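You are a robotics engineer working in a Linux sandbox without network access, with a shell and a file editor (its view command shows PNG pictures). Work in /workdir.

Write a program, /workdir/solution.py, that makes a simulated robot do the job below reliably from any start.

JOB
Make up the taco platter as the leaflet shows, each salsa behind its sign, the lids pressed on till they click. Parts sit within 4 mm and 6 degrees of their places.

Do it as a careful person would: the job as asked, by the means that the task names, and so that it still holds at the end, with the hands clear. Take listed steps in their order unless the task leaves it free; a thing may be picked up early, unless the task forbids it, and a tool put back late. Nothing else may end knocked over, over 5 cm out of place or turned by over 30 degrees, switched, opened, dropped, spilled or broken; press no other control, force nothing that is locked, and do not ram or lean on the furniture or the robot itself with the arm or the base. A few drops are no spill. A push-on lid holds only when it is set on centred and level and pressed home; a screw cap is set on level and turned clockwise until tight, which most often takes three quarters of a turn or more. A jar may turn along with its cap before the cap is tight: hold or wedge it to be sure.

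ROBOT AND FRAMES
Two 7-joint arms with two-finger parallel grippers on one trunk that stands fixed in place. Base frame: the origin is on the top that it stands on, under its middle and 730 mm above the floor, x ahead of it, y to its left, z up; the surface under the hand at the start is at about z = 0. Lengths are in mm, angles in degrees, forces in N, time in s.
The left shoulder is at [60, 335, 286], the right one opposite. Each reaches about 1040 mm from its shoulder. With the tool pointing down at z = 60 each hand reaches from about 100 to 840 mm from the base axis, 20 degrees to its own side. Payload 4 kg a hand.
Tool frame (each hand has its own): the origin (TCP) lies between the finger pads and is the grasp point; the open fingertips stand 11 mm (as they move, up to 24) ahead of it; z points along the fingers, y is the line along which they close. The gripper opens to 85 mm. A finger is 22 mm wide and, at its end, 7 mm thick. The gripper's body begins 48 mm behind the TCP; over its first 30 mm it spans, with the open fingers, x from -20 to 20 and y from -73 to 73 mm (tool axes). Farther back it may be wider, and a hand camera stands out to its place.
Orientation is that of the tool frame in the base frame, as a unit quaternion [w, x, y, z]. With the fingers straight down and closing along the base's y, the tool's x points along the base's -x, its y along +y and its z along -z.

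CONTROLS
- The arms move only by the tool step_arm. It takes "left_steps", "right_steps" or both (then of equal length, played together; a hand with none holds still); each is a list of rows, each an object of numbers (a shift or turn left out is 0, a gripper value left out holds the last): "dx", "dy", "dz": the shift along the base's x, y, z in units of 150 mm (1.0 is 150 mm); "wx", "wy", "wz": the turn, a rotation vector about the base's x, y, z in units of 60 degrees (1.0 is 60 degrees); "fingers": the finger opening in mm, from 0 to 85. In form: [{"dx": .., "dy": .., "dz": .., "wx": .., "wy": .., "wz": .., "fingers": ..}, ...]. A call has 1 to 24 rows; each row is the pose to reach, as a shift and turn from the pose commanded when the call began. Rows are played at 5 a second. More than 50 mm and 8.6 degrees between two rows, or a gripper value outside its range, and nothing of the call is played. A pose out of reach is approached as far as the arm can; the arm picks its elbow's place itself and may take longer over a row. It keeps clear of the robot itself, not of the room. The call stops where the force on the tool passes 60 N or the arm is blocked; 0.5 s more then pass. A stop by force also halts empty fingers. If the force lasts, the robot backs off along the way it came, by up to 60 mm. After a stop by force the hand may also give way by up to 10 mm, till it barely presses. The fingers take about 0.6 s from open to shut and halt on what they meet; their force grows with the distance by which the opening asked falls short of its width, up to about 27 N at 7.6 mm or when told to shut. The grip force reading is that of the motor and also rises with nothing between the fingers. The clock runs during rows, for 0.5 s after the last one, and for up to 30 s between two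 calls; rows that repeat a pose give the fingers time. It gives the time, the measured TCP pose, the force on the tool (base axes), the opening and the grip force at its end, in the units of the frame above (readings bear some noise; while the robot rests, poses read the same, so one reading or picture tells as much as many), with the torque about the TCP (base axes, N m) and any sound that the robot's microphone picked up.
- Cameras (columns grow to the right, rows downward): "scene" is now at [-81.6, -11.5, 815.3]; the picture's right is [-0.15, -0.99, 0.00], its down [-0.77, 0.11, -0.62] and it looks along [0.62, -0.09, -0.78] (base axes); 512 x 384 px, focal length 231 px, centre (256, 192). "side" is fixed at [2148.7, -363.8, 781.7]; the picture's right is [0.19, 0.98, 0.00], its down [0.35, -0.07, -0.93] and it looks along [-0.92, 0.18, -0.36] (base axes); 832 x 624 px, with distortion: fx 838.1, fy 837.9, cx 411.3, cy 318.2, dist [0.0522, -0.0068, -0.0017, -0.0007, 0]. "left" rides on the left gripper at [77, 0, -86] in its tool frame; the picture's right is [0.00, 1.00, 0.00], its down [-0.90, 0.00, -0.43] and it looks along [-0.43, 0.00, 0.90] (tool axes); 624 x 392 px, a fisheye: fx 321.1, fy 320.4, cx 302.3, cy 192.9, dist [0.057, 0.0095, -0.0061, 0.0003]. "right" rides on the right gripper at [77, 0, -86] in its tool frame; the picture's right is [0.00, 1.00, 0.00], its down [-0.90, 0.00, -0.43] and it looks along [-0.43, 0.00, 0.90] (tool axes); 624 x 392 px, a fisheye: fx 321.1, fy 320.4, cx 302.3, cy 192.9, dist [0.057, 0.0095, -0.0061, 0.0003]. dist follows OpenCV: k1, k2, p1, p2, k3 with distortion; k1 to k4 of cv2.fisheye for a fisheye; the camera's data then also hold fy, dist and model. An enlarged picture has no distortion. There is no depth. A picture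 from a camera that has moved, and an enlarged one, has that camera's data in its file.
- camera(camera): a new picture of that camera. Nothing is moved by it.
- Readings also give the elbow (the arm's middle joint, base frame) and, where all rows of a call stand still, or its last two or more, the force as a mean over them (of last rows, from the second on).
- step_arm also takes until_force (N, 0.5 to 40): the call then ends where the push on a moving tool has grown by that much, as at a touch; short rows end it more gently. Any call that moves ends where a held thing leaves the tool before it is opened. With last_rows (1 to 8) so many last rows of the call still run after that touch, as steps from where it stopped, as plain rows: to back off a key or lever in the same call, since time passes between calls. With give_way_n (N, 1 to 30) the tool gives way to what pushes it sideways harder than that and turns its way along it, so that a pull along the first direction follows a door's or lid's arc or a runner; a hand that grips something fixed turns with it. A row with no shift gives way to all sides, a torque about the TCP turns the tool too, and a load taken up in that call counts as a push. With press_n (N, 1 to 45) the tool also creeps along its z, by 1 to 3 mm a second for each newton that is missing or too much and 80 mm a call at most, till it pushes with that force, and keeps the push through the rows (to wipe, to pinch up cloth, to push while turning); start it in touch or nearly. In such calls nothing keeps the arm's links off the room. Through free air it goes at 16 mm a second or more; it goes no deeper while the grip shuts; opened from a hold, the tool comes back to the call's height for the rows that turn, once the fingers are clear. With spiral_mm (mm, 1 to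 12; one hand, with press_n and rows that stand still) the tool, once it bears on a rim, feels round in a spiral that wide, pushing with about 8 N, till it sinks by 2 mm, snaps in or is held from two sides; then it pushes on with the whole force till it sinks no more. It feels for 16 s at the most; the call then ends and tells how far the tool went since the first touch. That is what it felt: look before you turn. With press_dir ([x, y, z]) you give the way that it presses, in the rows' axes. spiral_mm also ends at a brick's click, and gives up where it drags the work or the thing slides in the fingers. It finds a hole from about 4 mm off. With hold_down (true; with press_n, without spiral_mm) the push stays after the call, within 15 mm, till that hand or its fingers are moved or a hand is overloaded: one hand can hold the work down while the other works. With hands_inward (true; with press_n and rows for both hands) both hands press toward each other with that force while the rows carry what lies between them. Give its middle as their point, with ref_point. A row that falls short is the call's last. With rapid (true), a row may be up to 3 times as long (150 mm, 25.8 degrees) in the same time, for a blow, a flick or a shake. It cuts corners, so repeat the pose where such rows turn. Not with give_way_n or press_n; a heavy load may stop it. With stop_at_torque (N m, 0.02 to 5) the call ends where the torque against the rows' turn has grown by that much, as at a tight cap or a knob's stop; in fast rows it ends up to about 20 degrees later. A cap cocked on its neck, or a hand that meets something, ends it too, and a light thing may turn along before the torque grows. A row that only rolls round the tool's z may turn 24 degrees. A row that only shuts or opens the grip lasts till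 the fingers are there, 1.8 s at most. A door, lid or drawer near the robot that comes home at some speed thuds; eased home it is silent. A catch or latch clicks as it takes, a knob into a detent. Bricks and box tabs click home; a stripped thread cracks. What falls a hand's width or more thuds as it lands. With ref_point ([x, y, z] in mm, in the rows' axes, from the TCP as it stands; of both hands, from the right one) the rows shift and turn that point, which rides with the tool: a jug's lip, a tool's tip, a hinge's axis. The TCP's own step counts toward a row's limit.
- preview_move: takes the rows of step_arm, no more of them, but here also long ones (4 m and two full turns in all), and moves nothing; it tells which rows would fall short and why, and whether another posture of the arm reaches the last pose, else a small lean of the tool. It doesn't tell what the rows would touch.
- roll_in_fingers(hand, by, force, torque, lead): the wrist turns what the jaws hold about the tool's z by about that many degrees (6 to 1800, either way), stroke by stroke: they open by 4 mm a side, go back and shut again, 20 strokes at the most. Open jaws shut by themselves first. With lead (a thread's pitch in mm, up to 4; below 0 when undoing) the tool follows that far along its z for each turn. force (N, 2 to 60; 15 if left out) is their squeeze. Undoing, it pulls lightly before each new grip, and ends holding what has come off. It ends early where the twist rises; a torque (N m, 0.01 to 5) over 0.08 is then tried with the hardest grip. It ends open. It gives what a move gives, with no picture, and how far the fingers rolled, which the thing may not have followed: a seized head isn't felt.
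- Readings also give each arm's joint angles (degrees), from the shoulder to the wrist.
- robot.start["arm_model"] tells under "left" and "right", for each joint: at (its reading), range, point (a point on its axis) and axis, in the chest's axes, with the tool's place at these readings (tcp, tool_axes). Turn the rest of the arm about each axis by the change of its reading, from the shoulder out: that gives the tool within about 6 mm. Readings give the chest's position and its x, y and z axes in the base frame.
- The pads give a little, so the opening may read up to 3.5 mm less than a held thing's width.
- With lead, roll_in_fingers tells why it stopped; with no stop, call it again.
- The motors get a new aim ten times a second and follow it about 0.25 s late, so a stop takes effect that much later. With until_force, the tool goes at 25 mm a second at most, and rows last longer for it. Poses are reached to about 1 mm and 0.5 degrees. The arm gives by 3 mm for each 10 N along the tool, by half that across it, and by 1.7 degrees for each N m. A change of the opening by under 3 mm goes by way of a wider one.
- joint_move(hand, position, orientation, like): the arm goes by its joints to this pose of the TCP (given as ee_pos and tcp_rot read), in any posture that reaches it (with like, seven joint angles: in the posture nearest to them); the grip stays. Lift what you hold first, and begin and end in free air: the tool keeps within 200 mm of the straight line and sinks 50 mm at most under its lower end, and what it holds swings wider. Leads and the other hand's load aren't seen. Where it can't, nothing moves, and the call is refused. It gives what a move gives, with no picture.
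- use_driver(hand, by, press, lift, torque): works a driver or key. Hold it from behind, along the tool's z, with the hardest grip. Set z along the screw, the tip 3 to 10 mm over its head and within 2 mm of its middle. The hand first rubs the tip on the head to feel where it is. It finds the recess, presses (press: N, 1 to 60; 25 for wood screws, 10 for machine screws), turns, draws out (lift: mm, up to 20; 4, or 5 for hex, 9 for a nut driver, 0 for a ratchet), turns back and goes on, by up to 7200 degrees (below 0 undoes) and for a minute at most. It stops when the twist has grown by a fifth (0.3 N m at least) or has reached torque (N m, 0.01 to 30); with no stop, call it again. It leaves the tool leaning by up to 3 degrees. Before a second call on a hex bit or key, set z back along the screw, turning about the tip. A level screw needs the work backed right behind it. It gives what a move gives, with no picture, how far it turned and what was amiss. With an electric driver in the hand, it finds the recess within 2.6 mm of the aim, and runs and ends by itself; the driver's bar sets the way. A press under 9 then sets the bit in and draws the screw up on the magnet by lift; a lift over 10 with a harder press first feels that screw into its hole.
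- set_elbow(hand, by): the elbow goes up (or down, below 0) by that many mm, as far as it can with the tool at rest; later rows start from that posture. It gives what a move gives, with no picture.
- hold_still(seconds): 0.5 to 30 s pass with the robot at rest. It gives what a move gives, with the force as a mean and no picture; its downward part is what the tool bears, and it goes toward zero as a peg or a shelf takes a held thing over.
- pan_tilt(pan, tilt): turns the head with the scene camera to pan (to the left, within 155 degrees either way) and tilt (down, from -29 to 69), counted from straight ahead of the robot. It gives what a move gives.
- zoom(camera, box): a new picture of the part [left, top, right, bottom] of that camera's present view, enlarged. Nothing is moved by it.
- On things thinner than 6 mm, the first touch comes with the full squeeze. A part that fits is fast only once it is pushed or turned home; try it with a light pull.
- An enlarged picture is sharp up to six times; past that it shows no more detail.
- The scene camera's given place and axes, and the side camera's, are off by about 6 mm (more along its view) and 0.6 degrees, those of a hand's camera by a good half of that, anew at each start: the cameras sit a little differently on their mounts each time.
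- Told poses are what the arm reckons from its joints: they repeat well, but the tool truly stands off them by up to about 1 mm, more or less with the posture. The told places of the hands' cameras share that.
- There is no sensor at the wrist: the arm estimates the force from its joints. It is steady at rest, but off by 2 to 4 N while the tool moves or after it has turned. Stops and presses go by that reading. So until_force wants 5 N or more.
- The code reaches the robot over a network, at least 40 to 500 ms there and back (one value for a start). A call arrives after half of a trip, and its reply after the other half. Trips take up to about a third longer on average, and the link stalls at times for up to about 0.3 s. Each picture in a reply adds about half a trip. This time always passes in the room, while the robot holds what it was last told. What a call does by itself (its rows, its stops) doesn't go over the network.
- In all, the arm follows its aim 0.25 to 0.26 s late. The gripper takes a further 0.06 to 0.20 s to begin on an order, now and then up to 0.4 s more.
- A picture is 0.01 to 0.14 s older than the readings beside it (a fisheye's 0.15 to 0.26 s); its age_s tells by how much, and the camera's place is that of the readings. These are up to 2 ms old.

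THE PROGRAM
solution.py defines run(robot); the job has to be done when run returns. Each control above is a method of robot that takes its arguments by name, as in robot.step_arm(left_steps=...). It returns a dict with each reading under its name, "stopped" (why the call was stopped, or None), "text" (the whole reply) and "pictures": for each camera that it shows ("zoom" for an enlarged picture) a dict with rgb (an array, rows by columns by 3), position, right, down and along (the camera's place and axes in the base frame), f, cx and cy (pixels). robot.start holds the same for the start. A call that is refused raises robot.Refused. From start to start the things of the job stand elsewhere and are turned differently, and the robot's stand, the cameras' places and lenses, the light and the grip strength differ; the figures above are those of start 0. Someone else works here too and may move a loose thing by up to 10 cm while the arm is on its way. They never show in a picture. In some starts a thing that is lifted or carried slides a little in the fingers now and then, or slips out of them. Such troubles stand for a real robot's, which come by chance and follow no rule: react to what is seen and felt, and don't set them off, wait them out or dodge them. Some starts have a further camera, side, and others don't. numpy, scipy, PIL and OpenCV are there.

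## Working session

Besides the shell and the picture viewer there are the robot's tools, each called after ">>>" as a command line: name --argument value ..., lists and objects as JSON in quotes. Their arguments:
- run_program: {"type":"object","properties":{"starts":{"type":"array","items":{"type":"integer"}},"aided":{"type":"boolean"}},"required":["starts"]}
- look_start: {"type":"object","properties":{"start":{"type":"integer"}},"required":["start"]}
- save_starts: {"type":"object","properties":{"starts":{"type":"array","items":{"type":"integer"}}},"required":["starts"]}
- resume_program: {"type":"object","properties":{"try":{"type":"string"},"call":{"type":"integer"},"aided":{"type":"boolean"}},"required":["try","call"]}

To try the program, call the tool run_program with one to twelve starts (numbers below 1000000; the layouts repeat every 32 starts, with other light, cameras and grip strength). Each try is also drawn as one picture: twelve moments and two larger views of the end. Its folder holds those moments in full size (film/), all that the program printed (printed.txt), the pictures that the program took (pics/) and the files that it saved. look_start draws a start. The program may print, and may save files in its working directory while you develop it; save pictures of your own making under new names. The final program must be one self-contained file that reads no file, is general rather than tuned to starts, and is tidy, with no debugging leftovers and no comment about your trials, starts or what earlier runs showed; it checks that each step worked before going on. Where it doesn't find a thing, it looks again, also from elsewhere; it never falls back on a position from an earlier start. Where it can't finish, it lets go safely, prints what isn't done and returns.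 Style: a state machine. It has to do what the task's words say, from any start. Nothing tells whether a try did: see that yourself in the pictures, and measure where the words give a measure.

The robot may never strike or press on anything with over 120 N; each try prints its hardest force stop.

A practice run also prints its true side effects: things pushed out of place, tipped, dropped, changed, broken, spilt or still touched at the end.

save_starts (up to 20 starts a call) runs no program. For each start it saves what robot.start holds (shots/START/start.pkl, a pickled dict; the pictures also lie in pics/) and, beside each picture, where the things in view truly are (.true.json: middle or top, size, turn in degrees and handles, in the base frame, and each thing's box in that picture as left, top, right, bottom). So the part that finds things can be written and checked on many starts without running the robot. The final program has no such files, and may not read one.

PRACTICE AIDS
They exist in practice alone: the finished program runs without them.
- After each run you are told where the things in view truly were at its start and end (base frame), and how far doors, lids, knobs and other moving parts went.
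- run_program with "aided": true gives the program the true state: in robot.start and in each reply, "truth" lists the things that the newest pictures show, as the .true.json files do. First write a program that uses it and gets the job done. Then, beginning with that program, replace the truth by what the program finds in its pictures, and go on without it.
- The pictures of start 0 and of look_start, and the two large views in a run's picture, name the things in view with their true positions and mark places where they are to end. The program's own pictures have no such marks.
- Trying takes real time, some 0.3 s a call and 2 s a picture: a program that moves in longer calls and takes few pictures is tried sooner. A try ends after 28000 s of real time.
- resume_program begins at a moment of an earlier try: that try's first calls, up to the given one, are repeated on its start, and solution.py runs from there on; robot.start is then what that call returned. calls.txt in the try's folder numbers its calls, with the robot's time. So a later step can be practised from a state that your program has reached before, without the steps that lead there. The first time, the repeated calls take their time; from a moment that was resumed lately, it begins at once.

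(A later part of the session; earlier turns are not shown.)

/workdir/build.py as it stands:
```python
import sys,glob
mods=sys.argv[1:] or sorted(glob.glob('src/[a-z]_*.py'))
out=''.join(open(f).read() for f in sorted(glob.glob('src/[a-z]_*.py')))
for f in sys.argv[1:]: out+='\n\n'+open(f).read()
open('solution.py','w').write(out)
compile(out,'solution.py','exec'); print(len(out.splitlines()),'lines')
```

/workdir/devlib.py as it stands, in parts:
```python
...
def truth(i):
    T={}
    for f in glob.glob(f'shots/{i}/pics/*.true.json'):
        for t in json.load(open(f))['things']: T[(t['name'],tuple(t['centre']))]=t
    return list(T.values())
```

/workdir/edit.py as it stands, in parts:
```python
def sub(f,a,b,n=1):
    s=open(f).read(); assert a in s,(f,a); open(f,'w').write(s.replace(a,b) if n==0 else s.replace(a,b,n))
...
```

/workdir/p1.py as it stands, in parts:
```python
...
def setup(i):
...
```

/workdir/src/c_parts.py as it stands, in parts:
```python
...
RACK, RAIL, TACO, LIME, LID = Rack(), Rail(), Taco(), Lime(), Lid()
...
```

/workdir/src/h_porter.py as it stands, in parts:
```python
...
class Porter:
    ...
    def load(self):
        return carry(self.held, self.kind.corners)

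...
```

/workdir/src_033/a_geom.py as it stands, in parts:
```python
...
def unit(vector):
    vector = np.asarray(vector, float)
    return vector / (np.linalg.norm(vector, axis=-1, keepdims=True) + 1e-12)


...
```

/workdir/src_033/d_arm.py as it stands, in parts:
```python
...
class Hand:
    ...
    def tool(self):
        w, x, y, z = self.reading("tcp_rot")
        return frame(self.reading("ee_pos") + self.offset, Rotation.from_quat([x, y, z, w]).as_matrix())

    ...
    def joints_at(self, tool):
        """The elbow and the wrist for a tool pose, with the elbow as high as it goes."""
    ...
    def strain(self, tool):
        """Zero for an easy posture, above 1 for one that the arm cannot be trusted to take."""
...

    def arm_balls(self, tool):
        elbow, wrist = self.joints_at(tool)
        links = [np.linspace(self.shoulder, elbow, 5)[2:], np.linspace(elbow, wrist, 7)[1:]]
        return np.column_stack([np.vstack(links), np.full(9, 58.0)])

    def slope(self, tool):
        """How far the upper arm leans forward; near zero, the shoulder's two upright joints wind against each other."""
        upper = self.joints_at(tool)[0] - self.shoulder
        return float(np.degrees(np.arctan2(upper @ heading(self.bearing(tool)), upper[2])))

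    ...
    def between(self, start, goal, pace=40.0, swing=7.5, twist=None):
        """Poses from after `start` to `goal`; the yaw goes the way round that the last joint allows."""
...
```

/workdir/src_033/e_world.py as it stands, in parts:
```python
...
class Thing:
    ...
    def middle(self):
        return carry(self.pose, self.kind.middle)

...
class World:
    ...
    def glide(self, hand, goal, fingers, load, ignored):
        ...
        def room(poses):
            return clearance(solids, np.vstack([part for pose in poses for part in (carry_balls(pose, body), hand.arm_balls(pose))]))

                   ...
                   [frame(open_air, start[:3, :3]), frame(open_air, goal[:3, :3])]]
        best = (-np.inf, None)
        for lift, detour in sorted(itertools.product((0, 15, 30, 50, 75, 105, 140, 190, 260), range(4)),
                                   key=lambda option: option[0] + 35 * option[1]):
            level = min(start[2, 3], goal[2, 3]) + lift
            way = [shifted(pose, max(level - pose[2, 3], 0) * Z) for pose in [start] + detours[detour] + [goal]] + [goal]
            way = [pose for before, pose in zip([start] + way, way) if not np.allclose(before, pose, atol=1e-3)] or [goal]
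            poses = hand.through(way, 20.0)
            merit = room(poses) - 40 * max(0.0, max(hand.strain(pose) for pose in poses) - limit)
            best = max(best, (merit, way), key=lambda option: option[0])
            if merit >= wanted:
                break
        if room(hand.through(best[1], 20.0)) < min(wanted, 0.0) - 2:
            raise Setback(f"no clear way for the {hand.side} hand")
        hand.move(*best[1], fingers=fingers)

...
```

View /workdir/runs/034_start113/film.png

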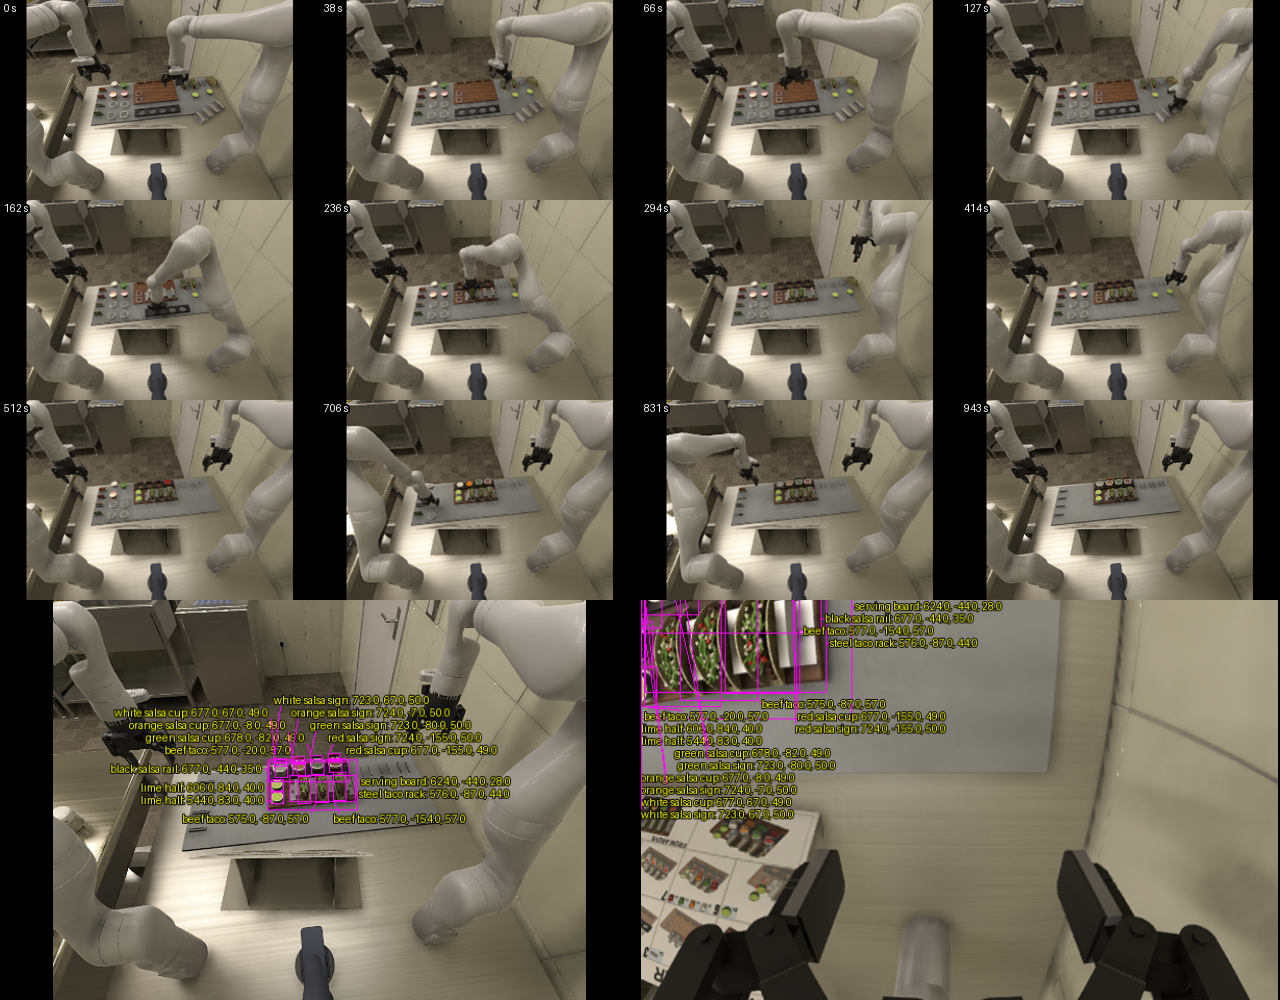

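```bash
cd /workdir; ls runs/034_start113 runs/034_start113/film; grep -n "blocked\|short" runs/034_start113/calls.txt | head; sed -n 1,3p runs/034_start113/calls.txt | cut -c1-300; wc runs/034_start113/calls.txt
```

```text
runs/034_start113:
calls.txt
film
film.png
pics
printed.txt
solution.py

runs/034_start113/film:
00_0s.png
01_38s.png
02_66s.png
03_127s.png
04_162s.png
05_236s.png
06_294s.png
07_414s.png
08_512s.png
09_706s.png
10_831s.png
11_943s.png
1 1.1 s step_arm
2 2.6 s step_arm
3 8.0 s step_arm
  524  2096 10226 runs/034_start113/calls.txt
```

```bash
cd /workdir && (echo "STOP_AFTER='white cup'"; cat t_job.py) > t_job2.py && python build.py harness.py t_job2.py; ls runs/034_start113/pics | head -50 | tr '\n' ' '
```

```text
2492 lines
000_left.json 000_left.png 000_right.json 000_right.png 000_scene.json 000_scene.png 000_side.json 000_side.png 010_zoom.json 010_zoom.png 012_zoom.json 012_zoom.png 015_zoom.json 015_zoom.png 019_zoom.json 019_zoom.png 025_zoom.json 025_zoom.png 027_zoom.json 027_zoom.png 030_zoom.json 030_zoom.png 034_zoom.json 034_zoom.png 036_right.json 036_right.png 039_zoom.json 039_zoom.png 041_zoom.json 041_zoom.png 044_zoom.json 044_zoom.png 048_zoom.json 048_zoom.png 050_zoom.json 050_zoom.png 053_zoom.json 053_zoom.png 057_zoom.json 057_zoom.png 060_zoom.json 060_zoom.png 062_zoom.json 062_zoom.png 065_zoom.json 065_zoom.png 068_zoom.json 068_zoom.png 072_zoom.json 072_zoom.png 
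```

>>> run_program --starts '[113,120]' --aided true

```text
start 113: the program ran to its end; ended at 615 s after 358 calls; force stops 0; side effects: none; picture: runs/035_start113/film.png
truly, at the start (base frame, mm): serving board middle [624.0, -44.0, 28.0], turned 90.0 degrees; steel taco rack middle [388.0, -415.0, 28.0], turned -64.0 degrees; black salsa rail middle [439.0, -45.0, 19.0], turned 90.0 degrees; beef taco middle [667.0, -532.0, 33.0], turned -44.0 degrees; beef taco middle [666.0, -364.0, 38.0], turned 90.0 degrees; beef taco middle [666.0, -284.0, 38.0], turned 90.0 degrees; lime half middle [561.0, -472.0, 24.0], turned 147.0 degrees; lime half middle [541.0, -350.0, 24.0], turned 90.0 degrees; red salsa cup middle [613.0, 191.0, 33.0], turned 90.0 degrees; red salsa sign middle [607.0, 371.0, 34.0], turned 90.0 degrees; green salsa cup middle [706.0, 203.0, 33.0], turned 173.0 degrees; green salsa sign middle [457.0, 370.0, 34.0], turned 90.0 degrees; orange salsa cup middle [612.0, 279.0, 33.0], turned 90.0 degrees; orange salsa sign middle [682.0, 371.0, 34.0], turned 90.0 degrees; white salsa cup middle [729.0, 280.0, 33.0], turned 81.0 degrees; white salsa sign middle [532.0, 370.0, 34.0], turned 90.0 degrees
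truly, at the end (base frame, mm): serving board middle [624.0, -44.0, 28.0], turned 90.0 degrees; steel taco rack middle [576.0, -87.0, 44.0], turned -89.0 degrees; black salsa rail middle [677.0, -44.0, 35.0], turned 90.0 degrees; beef taco middle [578.0, -153.0, 57.0], turned -89.0 degrees; beef taco middle [576.0, -88.0, 57.0], turned 91.0 degrees; beef taco middle [574.0, -23.0, 57.0], turned 92.0 degrees; lime half middle [605.0, 84.0, 40.0], turned -168.0 degrees; lime half middle [544.0, 84.0, 40.0], turned 158.0 degrees; red salsa cup middle [679.0, -154.0, 49.0], turned 60.0 degrees; red salsa sign middle [607.0, 371.0, 34.0], turned 90.0 degrees; green salsa cup middle [678.0, -82.0, 49.0], turned 159.0 degrees; green salsa sign middle [457.0, 370.0, 34.0], turned 90.0 degrees; orange salsa cup middle [678.0, -7.0, 49.0], turned 61.0 degrees; orange salsa sign middle [682.0, 371.0, 34.0], turned 90.0 degrees; white salsa cup middle [675.0, 68.0, 49.0], turned 50.0 degrees; white salsa sign middle [532.0, 370.0, 34.0], turned 90.0 degrees
rack @ 55: Setback in PUT: the right arm was stopped (stopped in row 9 (right hand): the held thing left the tool; the commanded pose is now the measured one).
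taco 3 @ 161: Setback in APPROACH: the right arm fell short.
Setback while letting go: the right arm was stopped (stopped in row 5 (right hand): the arm was blocked; the commanded pose is now the measured one).
taco 3 @ 173: Setback in APPROACH: the right arm fell short.
Setback while letting go: the right arm was stopped (stopped in row 4 (right hand): the arm was blocked; the commanded pose is now the measured one).
The taco is off its place and is set anew.
lime 2 @ 248: Setback in TAKE: the lime is not between the fingers.
t 614 calls 358 cpu 62 real 902 MB 350

start 120: the program ran to its end; ended at 580 s after 328 calls; force stops 0; side effects: none; picture: runs/035_start120/film.png
truly, at the start (base frame, mm): serving board middle [665.0, 25.0, 28.0], turned 90.0 degrees; steel taco rack middle [490.0, -344.0, 28.0], turned 90.0 degrees; black salsa rail middle [480.0, 25.0, 19.0], turned 90.0 degrees; beef taco middle [708.0, -464.0, 34.0], turned 148.0 degrees; beef taco middle [705.0, -295.0, 38.0], turned 90.0 degrees; beef taco middle [705.0, -215.0, 38.0], turned 90.0 degrees; lime half middle [596.0, -458.0, 12.0], turned -17.0 degrees; lime half middle [392.0, -341.0, 12.0], turned -72.0 degrees; red salsa cup middle [655.0, 260.0, 33.0], turned 90.0 degrees; red salsa sign middle [650.0, 440.0, 34.0], turned 90.0 degrees; green salsa cup middle [740.0, 260.0, 33.0], turned 90.0 degrees; green salsa sign middle [500.0, 440.0, 34.0], turned 90.0 degrees; orange salsa cup middle [524.0, 535.0, 21.0], turned -132.0 degrees; orange salsa sign middle [725.0, 440.0, 34.0], turned 90.0 degrees; white salsa cup middle [680.0, 539.0, 21.0], turned 159.0 degrees; white salsa sign middle [575.0, 440.0, 34.0], turned 90.0 degrees
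truly, at the end (base frame, mm): serving board middle [665.0, 25.0, 28.0], turned 90.0 degrees; steel taco rack middle [617.0, -17.0, 44.0], turned 90.0 degrees; black salsa rail middle [718.0, 25.0, 35.0], turned 90.0 degrees; beef taco middle [618.0, -81.0, 57.0], turned 90.0 degrees; beef taco middle [617.0, -16.0, 57.0], turned 90.0 degrees; beef taco middle [617.0, 50.0, 57.0], turned 91.0 degrees; lime half middle [585.0, 153.0, 40.0], turned 119.0 degrees; lime half middle [647.0, 153.0, 40.0], turned 63.0 degrees; red salsa cup middle [719.0, -86.0, 49.0], turned 60.0 degrees; red salsa sign middle [650.0, 440.0, 34.0], turned 90.0 degrees; green salsa cup middle [718.0, -12.0, 49.0], turned 60.0 degrees; green salsa sign middle [500.0, 440.0, 34.0], turned 90.0 degrees; orange salsa cup middle [718.0, 62.0, 49.0], turned 23.0 degrees; orange salsa sign middle [725.0, 440.0, 34.0], turned 90.0 degrees; white salsa cup middle [719.0, 138.0, 49.0], turned 99.0 degrees; white salsa sign middle [575.0, 440.0, 34.0], turned 90.0 degrees
taco 2 @ 126: Setback in TAKE: the taco is not in the grip.
green cup @ 246: Setback in TAKE: the green cup is not between the fingers.
white cup @ 296: Setback in APPROACH: the left arm fell short.
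t 580 calls 328 cpu 54 real 800 MB 350
```

```bash
cd /workdir; awk '$1>=150 && $1<=190' runs/035_start113/log.txt | cut -c1-260; echo; awk '$1>=285 && $1<=305' runs/035_start120/log.txt | cut -c1-260
```

```text
150 270.6 step_arm r 4 {} [574.7, -86.5, 117.7] F [2.7, 3.2, 0.2] w 41.4 7.5 elb [ 322. -200.  588.] j [ 28.  44.   4.  77.  -2.  58. -24.] None []
151 271.9 step_arm r 2 {} [575.0, -85.5, 117.6] F [2.3, 2.8, -0.1] w 41.4 7.5 elb [ 322. -199.  588.] j [ 28.  44.   4.  77.  -2.  58. -24.] None []
153 273.8 step_arm r 2 {} [575.0, -86.4, 117.6] F [1.7, 2.1, -1.0] w 41.4 8.1 elb [ 322. -202.  589.] j [ 27.  44.   3.  77.  -2.  58. -23.] None []
154 277.6 step_arm r 22 {'until_force': 5.5} [575.8, -86.5, 86.2] F [-2.0, -1.2, 1.5] w 41.4 7.5 elb [ 334. -197.  576.] j [ 27.  46.   3.  79.  -2.  54. -23.] stopped in row 15 (right hand): the force on the tool changed by as much as was asked; the commanded
155 278.9 step_arm r 1 {} [575.8, -86.5, 86.1] F [-1.3, -1.4, 0.7] w 55.9 0.0 elb [ 334. -197.  576.] j [ 27.  46.   3.  79.  -2.  54. -23.] None []
156 280.9 step_arm r 6 {} [575.5, -85.9, 121.1] F [-1.3, -0.7, -2.5] w 55.9 0.1 elb [ 322. -202.  590.] j [ 27.  44.   3.  77.  -2.  58. -23.] None []
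158 285.2 step_arm r 13 {} [664.7, -537.5, 174.1] F [-3.0, -0.1, -0.8] w 85.1 0.0 elb [ 381. -435.  536.] j [-17.  54.  -8.  47.  16.  82.  75.] None []
160 287.3 step_arm r 1 {} [664.6, -537.2, 174.2] F [-2.2, -0.3, -0.5] w 62.2 0.1 elb [ 381. -435.  537.] j [-17.  54.  -8.  48.  16.  82.  75.] None []
161 289.0 step_arm r 5 {} [677.4, -533.4, 128.5] F [-0.1, -0.9, -1.1] w 62.2 0.0 elb [ 411. -467.  473.] j [-20.  64.  -8.  34.   7.  90.  62.] None []
162 290.7 step_arm r 5 {} [674.3, -531.7, 138.3] F [0.2, -0.7, -1.9] w 62.2 0.1 elb [ 411. -466.  473.] j [-20.  64.  -8.  32.   7.  92.  62.] stopped in row 5 (right hand): the arm was blocked; the commanded pose is now the measured one []
163 292.6 step_arm r 5 {} [674.8, -516.2, 240.6] F [-0.8, -0.8, 0.2] w 85.1 0.0 elb [ 368. -451.  546.] j [-20.  52. -12.  38.  10.  91.  79.] None []
165 295.9 step_arm r 10 {} [657.2, -518.1, 241.1] F [-3.5, -3.2, -0.1] w 85.1 0.1 elb [ 344. -474.  561.] j [-26.  50. -24.  45.  18.  88. 136.] None []
167 301.5 step_arm r 3 {} [650.9, -508.1, 188.1] F [-4.3, -2.6, 1.4] w 85.1 0.0 elb [ 316. -464.  592.] j [-26.  44. -27.  70.  30.  64. 122.] None []
168 302.8 set_elbow r 0 {'by': 150} [651.3, -508.0, 188.3] F [-2.8, -3.1, 0.0] w 85.1 0.1 elb [ 318. -445.  598.] j [-23.  42. -19.  70.  24.  63. 126.] None []
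170 307.1 step_arm r 10 {} [670.7, -529.9, 171.0] F [-3.1, -2.7, -0.6] w 85.1 0.0 elb [ 396. -411.  526.] j [-13.  55.  -3.  45.  16.  84.  75.] None []
172 309.2 step_arm r 1 {} [670.7, -530.0, 171.1] F [-2.3, -2.9, -0.6] w 62.2 0.0 elb [ 396. -411.  526.] j [-13.  55.  -3.  45.  16.  84.  76.] None []
173 311.4 step_arm r 7 {} [670.2, -528.8, 122.8] F [-0.4, -5.3, 1.2] w 62.2 0.0 elb [ 377. -467.  526.] j [-22.  55.  -7.  53.   3.  73.  64.] None []
174 312.9 step_arm r 5 {} [668.0, -527.0, 132.6] F [-0.7, -2.8, 1.6] w 62.2 0.1 elb [ 374. -467.  530.] j [-23.  55.  -8.  52.   3.  74.  64.] stopped in row 4 (right hand): the arm was blocked; the commanded pose is now the measured one []
175 314.8 step_arm r 5 {} [674.9, -516.4, 240.8] F [-1.6, -2.9, 0.4] w 85.1 0.1 elb [ 369. -448.  546.] j [-20.  52. -10.  38.   8.  91.  80.] None []
177 318.2 step_arm r 10 {} [657.6, -517.9, 241.0] F [-1.0, -2.0, -0.3] w 85.1 0.0 elb [ 345. -468.  562.] j [-25.  49. -21.  45.  16.  87. 136.] None []
179 324.6 step_arm r 3 {} [650.3, -509.3, 187.7] F [-2.4, -3.0, 1.4] w 85.1 0.0 elb [ 316. -462.  593.] j [-26.  44. -26.  70.  30.  64. 122.] None []
180 325.9 set_elbow r 0 {'by': 150} [650.4, -509.2, 188.0] F [-3.0, -1.8, 1.1] w 85.1 0.1 elb [ 317. -448.  597.] j [-23.  42. -20.  70.  25.  63. 125.] None []
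182 330.3 step_arm r 10 {} [671.4, -524.4, 173.9] F [-3.6, -2.7, 0.5] w 85.1 0.1 elb [ 398. -406.  525.] j [-12.  56.  -4.  44.  18.  85.  74.] None []
184 332.7 step_arm r 1 {} [671.5, -524.3, 174.2] F [-3.9, -2.2, 0.2] w 62.2 0.1 elb [ 398. -406.  525.] j [-12.  55.  -4.  44.  18.  85.  74.] None []
185 334.7 step_arm r 6 {} [673.8, -540.5, 125.8] F [-0.7, -2.6, -0.5] w 62.2 0.1 elb [ 424. -456.  455.] j [-18.  66.  -5.  28.   8.  95.  62.] None []
187 336.6 step_arm r 2 {} [674.3, -539.7, 126.1] F [0.7, -1.5, -1.5] w 62.2 0.1 elb [ 426. -454.  453.] j [-18.  67.  -4.  28.   8.  95.  62.] None []
188 340.2 step_arm r 14 {'until_force': 7.0} [668.6, -534.9, 64.4] F [-1.1, 0.8, 0.3] w 62.2 0.2 elb [ 428. -455.  447.] j [-18.  68.  -5.  37.   8.  85.  61.] None []
190 342.5 step_arm r 1 {} [668.6, -534.8, 63.9] F [-0.8, 0.3, -1.1] w 41.4 8.0 elb [ 428. -455.  446.] j [-18.  68.  -5.  37.   8.  85.  61.] None []

286 499.9 step_arm l 5 {} [716.7, 63.7, 91.7] F [1.7, -0.3, -0.8] w 52.8 16.3 elb [399. 185. 488.] j [  24.   61.   22.   50.  -36.   67. -106.] None []
288 501.7 step_arm l 2 {} [717.8, 63.7, 91.4] F [0.2, -0.6, -0.7] w 52.8 16.2 elb [401. 185. 485.] j [  24.   61.   22.   49.  -35.   68. -107.] None []
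289 502.8 step_arm l 2 {} [717.8, 63.7, 91.3] F [0.8, -0.5, -0.7] w 52.8 16.3 elb [401. 185. 485.] j [  24.   61.   22.   49.  -35.   68. -107.] None []
290 503.9 step_arm l 2 {} [717.9, 62.8, 91.0] F [0.5, 0.4, -0.6] w 52.8 16.1 elb [401. 184. 484.] j [  24.   62.   22.   48.  -35.   68. -107.] None []
291 505.0 step_arm l 2 {} [717.9, 62.9, 91.2] F [0.6, -0.4, -0.6] w 52.8 16.8 elb [401. 185. 485.] j [  24.   62.   22.   48.  -35.   68. -107.] None []
292 508.2 step_arm l 17 {'until_force': 5.5} [717.1, 63.3, 74.3] F [0.5, -0.6, 0.0] w 52.8 16.5 elb [403. 183. 481.] j [  24.   62.   22.   51.  -36.   65. -106.] stopped in row 12 (left hand): the force on the tool changed by as much as was asked; the command
293 509.5 step_arm l 1 {} [717.1, 63.3, 74.2] F [0.5, 0.0, -0.3] w 72.6 0.1 elb [402. 183. 481.] j [  24.   62.   22.   51.  -36.   65. -106.] None []
294 511.4 step_arm l 6 {} [717.1, 63.4, 122.0] F [0.9, 0.0, -0.3] w 72.6 0.0 elb [393. 187. 499.] j [  24.   59.   22.   48.  -34.   70. -108.] None []
296 521.4 step_arm l 22 {} [695.7, 309.5, 133.6] F [-0.1, 0.3, 0.8] w 85.1 0.0 elb [473. 335. 368.] j [  1.  80. -86.   1.  82. 116. -12.] None []
297 523.3 step_arm l 4 {} [696.1, 309.5, 150.8] F [-0.6, 0.6, 0.1] w 85.1 0.0 elb [471. 337. 379.] j [  1.  78. -87.   2.  83. 117. -12.] None []
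298 526.9 step_arm l 12 {} [320.3, 274.1, 369.6] F [-0.1, 0.2, 0.3] w 85.1 0.0 elb [207. 518. 633.] j [ -49.   35. -101.   90.   23.  105.  -52.] None []
299 529.1 set_elbow l 0 {'by': 150} [320.7, 273.6, 370.5] F [-0.6, -0.2, -0.3] w 85.1 0.1 elb [116. 397. 698.] j [-44.  13. -66.  90.   6.  99. -22.] None []
300 532.5 joint_move l 0 {} [386.1, 232.8, 370.0] F [-0.6, -0.9, -0.3] w 85.1 0.1 elb [171. 322. 692.] j [  7.  15. -10.  79.  -1. 101. -12.] None []
301 535.7 step_arm l 12 {} [651.9, 526.1, 240.9] F [-0.3, -1.7, 2.8] w 85.1 0.0 elb [305. 399. 621.] j [-14.  37.   6.  67.  -1.  64. -10.] None []
303 538.8 step_arm l 10 {} [678.5, 508.6, 241.3] F [0.7, -1.6, 1.6] w 85.1 0.0 elb [377. 349. 562.] j [ -2.  49.  23.  47.  -6.  83. -71.] None []
305 546.6 step_arm l 22 {} [682.9, 523.6, 163.4] F [-1.1, 0.6, -0.4] w 85.1 0.1 elb [432. 407. 466.] j [-11.  65.   2.  26.  11.  98.  57.] None []
```

```bash
cd /workdir && sed -n '/taco 3/,/lime 1/p' runs/035_start113/dbg.txt | cut -c1-200 | head -70
```

```text
CHOOSE @ 157 t 281 taco 3 cpu 0.3
APPROACH @ 157 t 281
  measure 159 taco [-0.6 -0.1  0.2 -0.1  0.7 -0.1] merit 0.37 | beef taco d=[ 0.4  0.  -0.8] tilt 9.3/9
  SETBACK the right arm fell short
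RECOVER @ 161 t 289
  call 162 stopped in row 5 (right hand): the arm was blocked; the commanded pose is now the measured one None
SEARCH @ 162 t 291
  measure 169 taco [ 0.  -3.1 -3.1 -1.1 -1.3  0.9] merit 0.24 | beef taco d=[ 2.5 -1.5 -3.6] tilt 9.6/9
  board [624.9 -44.1  28. ] ['red', 'green', 'orange', 'white'] [array([-1.1, -3.9,  5.7]), array([-0.7, -1.5, -0.8])] [ 0.05 -0.02  0.  ]
    taco [577. -86.  56.] 0 | beef taco d=[ 0.5 -0.2 -0.7] tilt 0.2/0
    taco [575. -22.  56.] 0 | beef taco d=[ 0.8  0.3 -0.7] tilt 0.3/0
    taco [ 670. -534.   29.] 10 | beef taco d=[ 2.5 -1.5 -3.6] tilt 9.6/9
CHOOSE @ 169 t 303 taco 3 cpu 0.1
APPROACH @ 169 t 303
  measure 171 taco [ 0.   3.5  2.2  1.1  0.3 -0.7] merit 0.36 | beef taco d=[ 0.4  0.3 -1.2] tilt 10.0/9
  SETBACK the right arm fell short
RECOVER @ 173 t 311
  call 174 stopped in row 4 (right hand): the arm was blocked; the commanded pose is now the measured one None
SEARCH @ 174 t 313
  measure 181 taco [-0.1  0.4 -0.9  0.2  1.   0.1] merit 0.22 | beef taco d=[ 0.8  0.3 -0.7] tilt 9.3/9
  board [624.9 -44.1  28. ] ['red', 'green', 'orange', 'white'] [array([-1.1, -3.9,  5.7]), array([-0.7, -1.5, -0.8])] [ 0.05 -0.02  0.  ]
    taco [577. -86.  56.] 0 | beef taco d=[ 0.5 -0.2 -0.7] tilt 0.2/0
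    taco [575. -22.  56.] 0 | beef taco d=[ 0.8  0.3 -0.7] tilt 0.3/0
    taco [ 668. -532.   32.] 9 | beef taco d=[ 0.8  0.3 -0.7] tilt 9.3/9
CHOOSE @ 181 t 326 taco 3 cpu 0.3
APPROACH @ 181 t 326
  measure 183 taco [ 0.   0.1  0.2 -0.  -0.9 -0.1] merit 0.34 | beef taco d=[ 0.4  0.1 -0.5] tilt 10.0/9
  measure 186 taco [-0.2  0.6 -0.  -0.   0.4 -0.1] merit 0.38 | beef taco d=[-0.1  0.4 -0.5] tilt 9.7/9
TAKE @ 186 t 335
  grip right lean -15.0 cost 11.9 0.0 0.0 9.0 9.0 taco 3
  width 42.2 8.1
PUT @ 191 t 345
  load 193 [ 0.3 -0.1 -0.8  0.2  1.2 -0.5] sup 0.45 | beef taco d=[1.6 2.5 1.6] tilt 1.3/7
  place [ 0.1 -0.   0.2 -0.   0.  -0.1] [  0.53 175.  ]
  load 195 [-0.  -0.  -0.  -0.  -0.  -0.2] sup 0.46 | beef taco d=[1.2 2.9 1.5] tilt 0.4/7
  place [ 0.3  0.2  0.3  0.   0.  -0.1] [  0.49 152.  ]
  seated [-0.4  0.8  1.8] [-0.9 -0.9  1.8] [-0.4  0.8  1.8]  True
RELEASE @ 197 t 356
  measure 200 taco [-1.3 -3.3 -0.8  0.4 -0.2  0.1] merit 0.55 | beef taco d=[ 0.5  0.5 -0.8] tilt 0.5/0
CHOOSE @ 200 t 359 taco 3 cpu 0.0
APPROACH @ 200 t 359
  measure 202 taco [-0.5  0.1  0.  -0.2  0.1  0.1] merit 0.50 | beef taco d=[ 0.5  0.6 -0.6] tilt 0.2/0
  measure 205 taco [ 0.2 -0.3 -0.3 -0.1 -0.1 -0. ] merit 0.55 | beef taco d=[ 0.6  0.3 -0.8] tilt 0.2/0
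TAKE @ 205 t 365
  grip right lean 5.0 cost 0.6 0.0 0.0 9.0 9.0 taco 3
  width 42.2 8.4
PUT @ 210 t 374
  load 212 [-0.3 -0.   0.2 -0.  -0.  -0. ] sup 0.79 | beef taco d=[ 0.1  0.8 -0.6] tilt 0.1/0
  place [-0.  -1.1  0.2  0.  -0.   0.1] [  0.47 160.  ]
  load 214 [-0.1 -0.   0.1 -0.   0.   0. ] sup 0.81 | beef taco d=[ 0.8 -0.  -0. ] tilt 0.1/0
  place [ 0.2 -0.9  0.6  0.  -0.   0.1] [  0.53 151.  ]
  seated [ 0.4  0.4 -0.9] [-0.9 -3.1 -0.7] [ 0.4  0.4 -0.9]  True
RELEASE @ 216 t 384
  measure 219 taco [ 0.7  0.3 -0.8 -0.1 -0.3 -0. ] merit 0.56 | beef taco d=[ 0.4  0.1 -0.5] tilt 0.3/0
CHOOSE @ 219 t 387 lime 1 cpu 0.1
```

```bash
cd /workdir && cat lk.py; python - <<'EOF'
import pickle,numpy as np
from scipy.spatial.transform import Rotation as R
np.set_printoptions(suppress=True,precision=1,linewidth=200)
s=pickle.load(open('shots/17/start.pkl','rb'))
m=s['arm_model']['right']
for k,v in m.items(): print(k,np.array(v))
print(s['chest position'])
def fk(side,j):
    m=s['arm_model'][side]; P=np.array(m['point'],float); A=np.array(m['axis'],float); tcp=np.array(m['tcp'],float); T=np.array(m['tool_axes'],float)
    d=np.array(j)-np.array(m['at'])
    for i in range(7):
        r=R.from_rotvec(A[i]*d[i],degrees=True).as_matrix(); p=P[i].copy()
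        P[i+1:]=(P[i+1:]-p)@r.T+p; A[i+1:]=A[i+1:]@r.T; tcp=(tcp-p)@r.T+p; T=T@r.T
    c=np.array(s['chest position'])
    return P+c,A,tcp+c,T
for name,j in (('161',[-20,64,-8,34,7,90,62]),('162',[-20,64,-8,32,7,92,62]),('173',[-22,55,-7,53,3,73,64]),('174',[-23,55,-8,52,3,74,64]),('165ok',[-26,50,-24,45,18,88,136]),('163ok',[-20,52,-12,38,10,91,79]),('185ok',[-18,66,-5,28,8,95,62]),('188ok',[-18,68,-5,37,8,85,61])):
    P,A,t,T=fk('right',j); print(name,'tcp',t,'j4',P[3],'j5',P[4],'j6',P[5],'j7',P[6],'ax6',A[5].round(2)*10)
EOF
```

```text
from geofit import *
import functools
np.set_printoptions(suppress=True,precision=2,linewidth=200)
_kk=lambda k:(k.name+'F'*isinstance(k,Fallen),k.colour)
KINDS={_kk(k):k for k in [k for k,_ in KIT]+list(FALLEN.values())}
@functools.cache
def index(run):
    looks=sorted(glob.glob(f'{run}/pics/*.look'),key=lambda f:int(f.split('/')[-1][:-5]))
    pics=sorted([f for f in glob.glob(f'{run}/pics/*.png') if 'scene' not in f and 'side' not in f],key=lambda f:int(f.split('/')[-1].split('_')[0]))[-len(looks):]
    return {int(l.split('/')[-1][:-5]):(l,p) for l,p in zip(looks,pics)}
@functools.cache
def cams(run):
    out={}
    def walk(f):
        if isinstance(f,tuple) and f and f[0]=='O' and f[1]=='Hand': out[f[3]['side'][1]]=f[3]['camera_in_tool'][1]
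        if isinstance(f,dict): f=list(f.values())
        if isinstance(f,(tuple,list)):
            for v in f: walk(v)
    walk(pickle.load(open(glob.glob(run+'/ck_*.pkl')[0],'rb'))); return out
def shot_of(run,i,blinds=True):
    l,p=index(run)[i]; d=pickle.load(open(l,'rb'))
    s=Shot(loadpic(p),d['mount'],d['gains']); s.tool=d['tool']; s.id=i; s.opening=d['opening']; s.side=d['side']; s.truth=d['truth']
    assert abs(np.linalg.norm(s.told[:3,3]-s.tool[:3,3])-115.4)<6,(l,p)
    s.told=d['told'] if 'told' in d else s.tool@cams(run)[s.side]
    if blinds: s.blinds=[hull_planes(carry(s.tool,h)) for h in gripper_hulls(s.opening+3.4,1.2)]
    return s
def world_of(run,f):
    k,pose,seat,ids,board,things=pickle.load(open(f,'rb'))
    w=World(board); w.things=[Thing(KINDS[a],p) for a,p in things]; t=Thing(KINDS[k],pose); t.seat=seat; w.things.append(t)
    return w,t,[shot_of(run,i) for i in ids]
def versus(thing,s):
    T=[t for t in s.truth or [] if thing.kind.name in t['name'] and (thing.kind.colour or '') in t['name']]
    if not T: return None
    t=min(T,key=lambda t:np.linalg.norm(np.array(t['centre'])-thing.middle)); p=Thing(thing.kind,thing.pose); p.restore()
    return thing.middle-t['centre'],p.tilt,t['tilt']
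at [  1.6  22.4 -37.2  89.1  13.9  73.2 139.3]
range [[-175.  175.]
 [-126.  126.]
 [-175.  175.]
 [   2.  145.]
 [-175.  175.]
 [-117.  117.]
 [-175.  175.]]
point [[  60.  -330.  -128.3]
 [  60.1 -335.4    0. ]
 [ 140.3 -339.5  194.6]
 [ 216.6 -332.4  390.6]
 [ 364.1 -197.2  331.8]
 [ 440.9 -130.9  301.2]
 [ 440.8 -130.8  133.7]]
axis [[ 0.   0.   1. ]
 [-0.   1.   0. ]
 [-0.4 -0.  -0.9]
 [-0.6  0.8  0.2]
 [-0.7 -0.6  0.3]
 [-0.7  0.8 -0. ]
 [-0.  -0.   1. ]]
slides [False False False False False False False]
tcp [ 440.9 -130.7   -8.3]
tool_axes [[-1.  0. -0.]
 [ 0.  1.  0.]
 [ 0.  0. -1.]]
[-0.0, -0.1, 285.7]
161 tcp [ 675.5 -528.9  122.9] j4 [ 413.1 -464.5  471. ] j5 [ 613.9 -513.5  443.8] j6 [ 715.2 -541.5  429.6] j7 [ 693.6 -534.5  263.7] ax6 [2.7 9.6 0. ]
162 tcp [ 676.2 -530.6  133.8] j4 [ 413.1 -464.5  471. ] j5 [ 614.5 -514.6  451. ] j6 [ 716.  -543.1  440.4] j7 [ 694.5 -536.2  274.5] ax6 [2.7 9.6 0. ]
173 tcp [ 667.6 -525.   123.7] j4 [ 377.  -464.1  527.7] j5 [ 569.8 -513.2  465. ] j6 [ 666.8 -541.1  432.8] j7 [ 667.2 -532.3  265.5] ax6 [2.9 9.5 0.5]
174 tcp [ 668.2 -528.5  129.8] j4 [ 374.6 -469.6  527.8] j5 [ 568.2 -520.   468.9] j6 [ 665.7 -548.6  438.6] j7 [ 667.  -537.6  271.5] ax6 [3.  9.5 0.6]
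165ok tcp [ 655.2 -519.1  238. ] j4 [ 345.5 -476.   558.2] j5 [ 552.2 -503.6  551.8] j6 [ 656.7 -520.5  547.5] j7 [ 655.8 -519.7  380. ] ax6 [1.6 9.9 0. ]
163ok tcp [ 674.3 -513.4  240.8] j4 [ 368.8 -448.4  545.8] j5 [ 573.6 -487.9  549.1] j6 [ 677.  -510.9  550.3] j7 [ 675.5 -512.1  382.8] ax6 [ 2.2  9.8 -0.1]
185ok tcp [ 676.4 -537.   131.3] j4 [ 423.6 -454.   457.4] j5 [ 625.6 -503.9  443.7] j6 [ 727.5 -532.3  436.5] j7 [ 699.8 -534.7  271.3] ax6 [ 2.7  9.6 -0.6]
188ok tcp [ 669.  -530.5   59.3] j4 [ 429.1 -455.8  443.9] j5 [ 625.6 -501.4  390.9] j6 [ 724.6 -527.6  363.7] j7 [ 694.5 -529.   199. ] ax6 [ 2.4  9.7 -0.5]
```

View /workdir/runs/034_start113/film/06_294s.png

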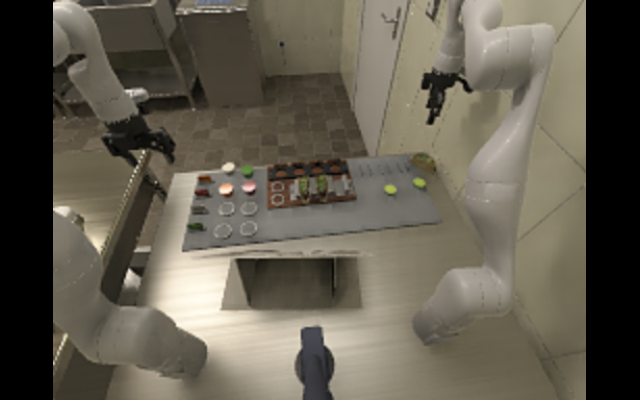

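```bash
cd /workdir && cat p1.py && cp -r src src_034 && python - <<'EOF'
from edit import *
between('src/d_arm.py','    def arm_balls','    def slope','''    def arm_balls(self, tool):
        """Balls that stand for the links, and for the housings that bulge along the axes of the elbow and the wrist."""
        elbow, wrist = self.joints_at(tool)
        links = [np.linspace(self.shoulder, elbow, 5)[2:], np.linspace(elbow, wrist, 7)[1:]]
        housings = [joint + side * unit(np.cross(wrist - elbow, limb))
                    for joint, limb in ((elbow, elbow - self.shoulder), (wrist, tool[:3, 2])) for side in (-27, 27)]
        return np.column_stack([np.vstack(links + housings), np.full(13, 58.0)])

''')
sub('src/e_world.py','merit = room(poses) - 40 * max(0.0, max(hand.strain(pose) for pose in poses) - limit)','merit = min(room(poses), wanted) - 40 * max(0.0, max(hand.strain(pose) for pose in poses) - limit)')
EOF
cat geofit.py | head -30; cat devworld.py
```

```text
from geofit import *
from devlib import truth
import time
exec(open('devworld.py').read())
class R: pass
def setup(i):
    r=R(); r.start=pickle.load(open(f'shots/{i}/start.pkl','rb')); job=Job(r); T=truth(i)
    b=[t for t in T if 'board' in t['name']][0]
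    w=World(frame(b['centre'],turn(Z,wrapped(b['yaw']-90,180)))); w.things=things_from_truth(T)
    w.leaflet=frame(w.on_bench(-260,0,3),turn(Y,-30))
    w.things+=[Thing(LID,frame(w.on_bench(x,y,12))) for x in (-188,-100) for y in (235,322)]
    job.scout.world=w; job.places=platter(SALSAS)
    def clutter(side):
        P=[w.on_bench(x,y)[:2] for x in np.arange(-240,131,5) for y in (-460,460)]+[w.on_bench(x,y)[:2] for x in (-240,130) for y in np.arange(-460,461,5)]
        P+=[w.on_bench(x,y)[:2] for x in np.arange(-110,111,5) for y in (-170,170)]+[w.on_bench(x,y)[:2] for x in (-110,110) for y in np.arange(-170,171,5)]
        P+=[w.on_bench(x,y+d)[:2] for x in np.arange(10,71,5) for y in (-240,-320,-400) for d in (-16,16)]+[w.on_bench(x,y)[:2] for x in (-165,-90,-15,60) for y in np.arange(385,446,5)]
        for t in w.things: P+=list(carry(t.pose,t.kind.outline.point)[:,:2])
        P=np.array(P); P=P[(P[:,1]-w.board[1,3])*side>-10]
        return np.column_stack([P,np.full(len(P),30),np.zeros(len(P))])
    job.scout.clutter=clutter
    return job,w
if __name__=='__main__':
  for i in map(int,sys.argv[1:]):
    job,w=setup(i); t0=time.time(); line=[]
    for n in range(30):
        try: st=job.choose()
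        except Setback as e: st=None
        if st is State.INSPECT: break
        p=job.place
        if st is not State.APPROACH:
            line.append(p.kind.name+(':absent' if st else ':NONE')); p.thing=Thing(p.kind,p.pose(w)); p.thing.place=p; w.things.append(p.thing); continue
        po=job.porter; g=po.grip; t=po.thing
        if g.cost>8 or po.place is not p or isinstance(po,Giver):
            x=''
            if isinstance(po,Giver):
                c,tool=po.handover.catch(g.hold); o=c.hand; ot=tool@inverse(g.hold)@po.kind.own@spin(c.take_spin)@c.hold
                x='H(%.0f l%.0f tw%.0f/%.0f)'%(c.cost,-lean_and_yaw(c.hold[:3,:3])[0][1],g.hand.twist(tool),o.twist(ot))
            line.append(p.kind.name[:3]+':%s%.0f/%.0f'%(g.hand.side[0].upper(),-lean_and_yaw(g.hold[:3,:3])[0][1],g.cost)+x+('' if po.place is p else '>%s'%(po.place.offset[:2,3].round())))
        t.pose=po.place.pose(w)
        if po.place is p: t.place=p; p.thing=t
    print(i,w.board[:2,3],' '.join(line),round(time.time()-t0),flush=True)
import glob,sys,pickle
from devlib import loadpic
for f in sorted(glob.glob('/workdir/src/[a-z]_*.py')): exec(compile(open(f).read(),f,'exec'))
def draw(shot,outline,pose,scale=1,color=(255,0,255),img=None):
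    img=shot.rgb.astype(np.uint8)[:,:,::-1].copy() if img is None else img
    idx=outline.showing(carry(inverse(pose),shot.camera[:3,3]))
    W=carry(pose,outline.point[idx])
    for pl in shot.blinds: W=W[~hidden_by(pl,shot.camera[:3,3],W)]
    for u in shot.project(W):
        if np.all(np.abs(u)<3000): cv2.circle(img,tuple(int(v) for v in np.round(u*8)),10,color,-1,cv2.LINE_AA,3)
    return img
def geofit(build,par,free,shots,reaches,verbose=True,cutmin=0.25):
    """build(par)->(outline, posefn(shot), mountfn(shot)); free: name->sigma"""
    names=list(free); p0=dict(par); par=dict(par)
    for reach in reaches:
        o,posef,mountf=build(par); C=[]
        for s in shots:
            s.mount=mountf(s); C.append(find_edges(s,o,posef(s),reach))
        def res(b):
            o,posef,mountf=b; out=[]
            for s,(i,f,n,c) in zip(shots,C):
                out.append(np.sum((s.pixels(carry(inverse(s.told@mountf(s))@posef(s),o.point[i]))-f)*n,1))
            return np.concatenate(out)
        con=np.concatenate([c[3] for c in C]); w0=con**2/(con**2+8**2)
        r0=res(build(par)); J=[]
        for k in names:
            q=dict(par); q[k]+=0.02; J.append((res(build(q))-r0)/0.02)
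        J=np.array(J).T; d=np.zeros(len(names)); S=np.array([free[k] for k in names]); off=np.array([par[k]-p0[k] for k in names])
        for it in range(8):
            r=r0+J@d; cut=max(cutmin,reach*0.35); w=w0/(1+(r/cut)**2)**2/0.5**2
# builds a World from truth (dev only)
def things_from_truth(T):
    out=[]
    for t in T:
        n=t['name']; w=n.split()
        k={'rack':RACK,'rail':RAIL,'taco':TACO,'half':LIME}.get(w[-1]) or (CUPS if w[-1]=='cup' else SIGNS if w[-1]=='sign' else {}).get(w[0])
        if k is None: continue
        yaw=t['yaw']+(-90 if k in (RACK,RAIL) or k.name=='sign' else 90 if k is TACO else 0)
        if k.name=='sign': yaw=wrapped(yaw,180)
        R=turn(Z,yaw)@turn(X,t['tilt']) if t['tilt']>60 else turn(X,t['tilt']*(k is LIME or k is TACO))@turn(Z,yaw)
        out.append(Thing(k,frame(np.array(t['centre'])-R@k.middle,R)))
    return out
```

```bash
cd /workdir && export OMP_NUM_THREADS=1 && (timeout 500 python p1.py $(seq 0 15) > /tmp/pa.txt 2>&1 & timeout 500 python p1.py $(seq 16 31) > /tmp/pb.txt 2>&1; wait); cat /tmp/pa.txt /tmp/pb.txt | cut -c1-230
```

```text
0 [629. -89.] sig:L37/12 sig:L-32/9 7
1 [665. -25.] sig:L42/10 sig:L26/9 7
2 [565. -25.]  7
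3 [715. -75.] lid:L26/8 sig:L37/7>[99. 37.] sig:L37/14 6
4 [627. -66.] sig:L42/11 7
5 [573. -16.]  7
6 [615. -75.] sig:L37/10 5
7 [615. -75.] sig:L37/10 5
8 [565. -25.]  7
9 [615. -25.]  7
10 [565. -75.]  6
11 [565. -25.]  8
12 [615.  25.] tac:R-5/14H(8 l-5 tw139/-4) cup:L-5/6H(2 l16 tw122/-12) 11
13 [665. -25.] tac:R10/15H(5 l-10 tw-6/19) sig:L42/10 sig:L-32/9 8
14 [ 665. -125.] lim:R-45/10 sig:L26/4>[ 99. 111.] sig:L-37/15 8
15 [615. -75.] sig:L37/10 7
16 [565. -25.] tac:R10/31H(4 l10 tw127/-19) 8
17 [624. -44.] tac:R-10/10 5
18 [615. -25.] cup:L-5/6H(2 l16 tw122/-12) 9
19 [615. -75.] sig:L37/10 8
20 [626.  74.]  8
21 [617. -77.] sig:L32/11 sig:L-32/8 7
22 [615.  25.]  6
23 [ 665. -125.] tac:R-10/15 lim:R-45/10 sig:L26/3>[ 99. 111.] sig:L-37/14 8
24 [665.  25.] tac:R-10/12 7
25 [565. -25.]  8
26 [665. -25.] tac:R15/12H(5 l-10 tw-6/24) sig:L42/10 sig:L-32/9 9
27 [565. -25.]  10
28 [715. -75.] lid:L26/8 sig:L37/7>[99. 37.] sig:L37/15 7
29 [565. -25.] tac:R10/10H(3 l-5 tw-15/21) 8
30 [ 665. -125.] cup:L-5/8H(3 l11 tw-63/-12) sig:L26/3>[ 99. 111.] sig:L-37/14 9
31 [679. -41.] tac:R-15/9 sig:L37/12 sig:L-32/10 6
```

```bash
cd /workdir && export OMP_NUM_THREADS=1 && python - <<'EOF'
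import sys
sys.argv=['x']
exec(open('p1.py').read().split("if __name__")[0])
np.set_printoptions(suppress=True,precision=1,linewidth=200)
for i in (16,12,13,26,29,23):
    job,w=setup(i)
    for t in w.things:
        if t.kind is TACO and (t.tilt>3 or t.middle[1]-w.board[1,3]<-420): print(i,t.middle,round(t.tilt),'wall gap',round(t.middle[1]-(w.board[1,3]-575)),[ (x['yaw']) for x in truth(i) if np.linalg.norm(np.array(x['centre'])-t.middle)<3])
EOF
ls runs | tr '\n' ' '; grep -l "catch" runs/*/dbg.txt
```

```text
16 [ 619. -521.   16.] 78 wall gap 79 [-87.0]
12 [ 644. -480.   16.] 78 wall gap 70 [-103.0]
13 [ 687. -539.   16.] 78 wall gap 61 [-62.0]
26 [ 664. -530.   22.] 85 wall gap 70 [2.0]
29 [ 631. -546.   16.] 78 wall gap 54 [-59.0]
23 [ 710. -613.   34.] 8 wall gap 87 [153.0]
023_start35 023_start38 023_start44 023_start45 023_start50 023_start62 025_start44 026_start44 027_start45 028_start62 029_start46 029_start48 029_start55 029_start60 029_start67 029_start76 030_start55 031_start46 032_start64 032_start71 032_start72 032_start73 032_start74 032_start75 033_start66 033_start69 033_start84 033_start86 033_start89 033_start91 034_start111 034_start113 034_start115 034_start117 034_start118 034_start120 035_start113 035_start120 runs/026_start44/dbg.txt
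runs/027_start45/dbg.txt
runs/028_start62/dbg.txt
runs/029_start48/dbg.txt
runs/029_start76/dbg.txt
```

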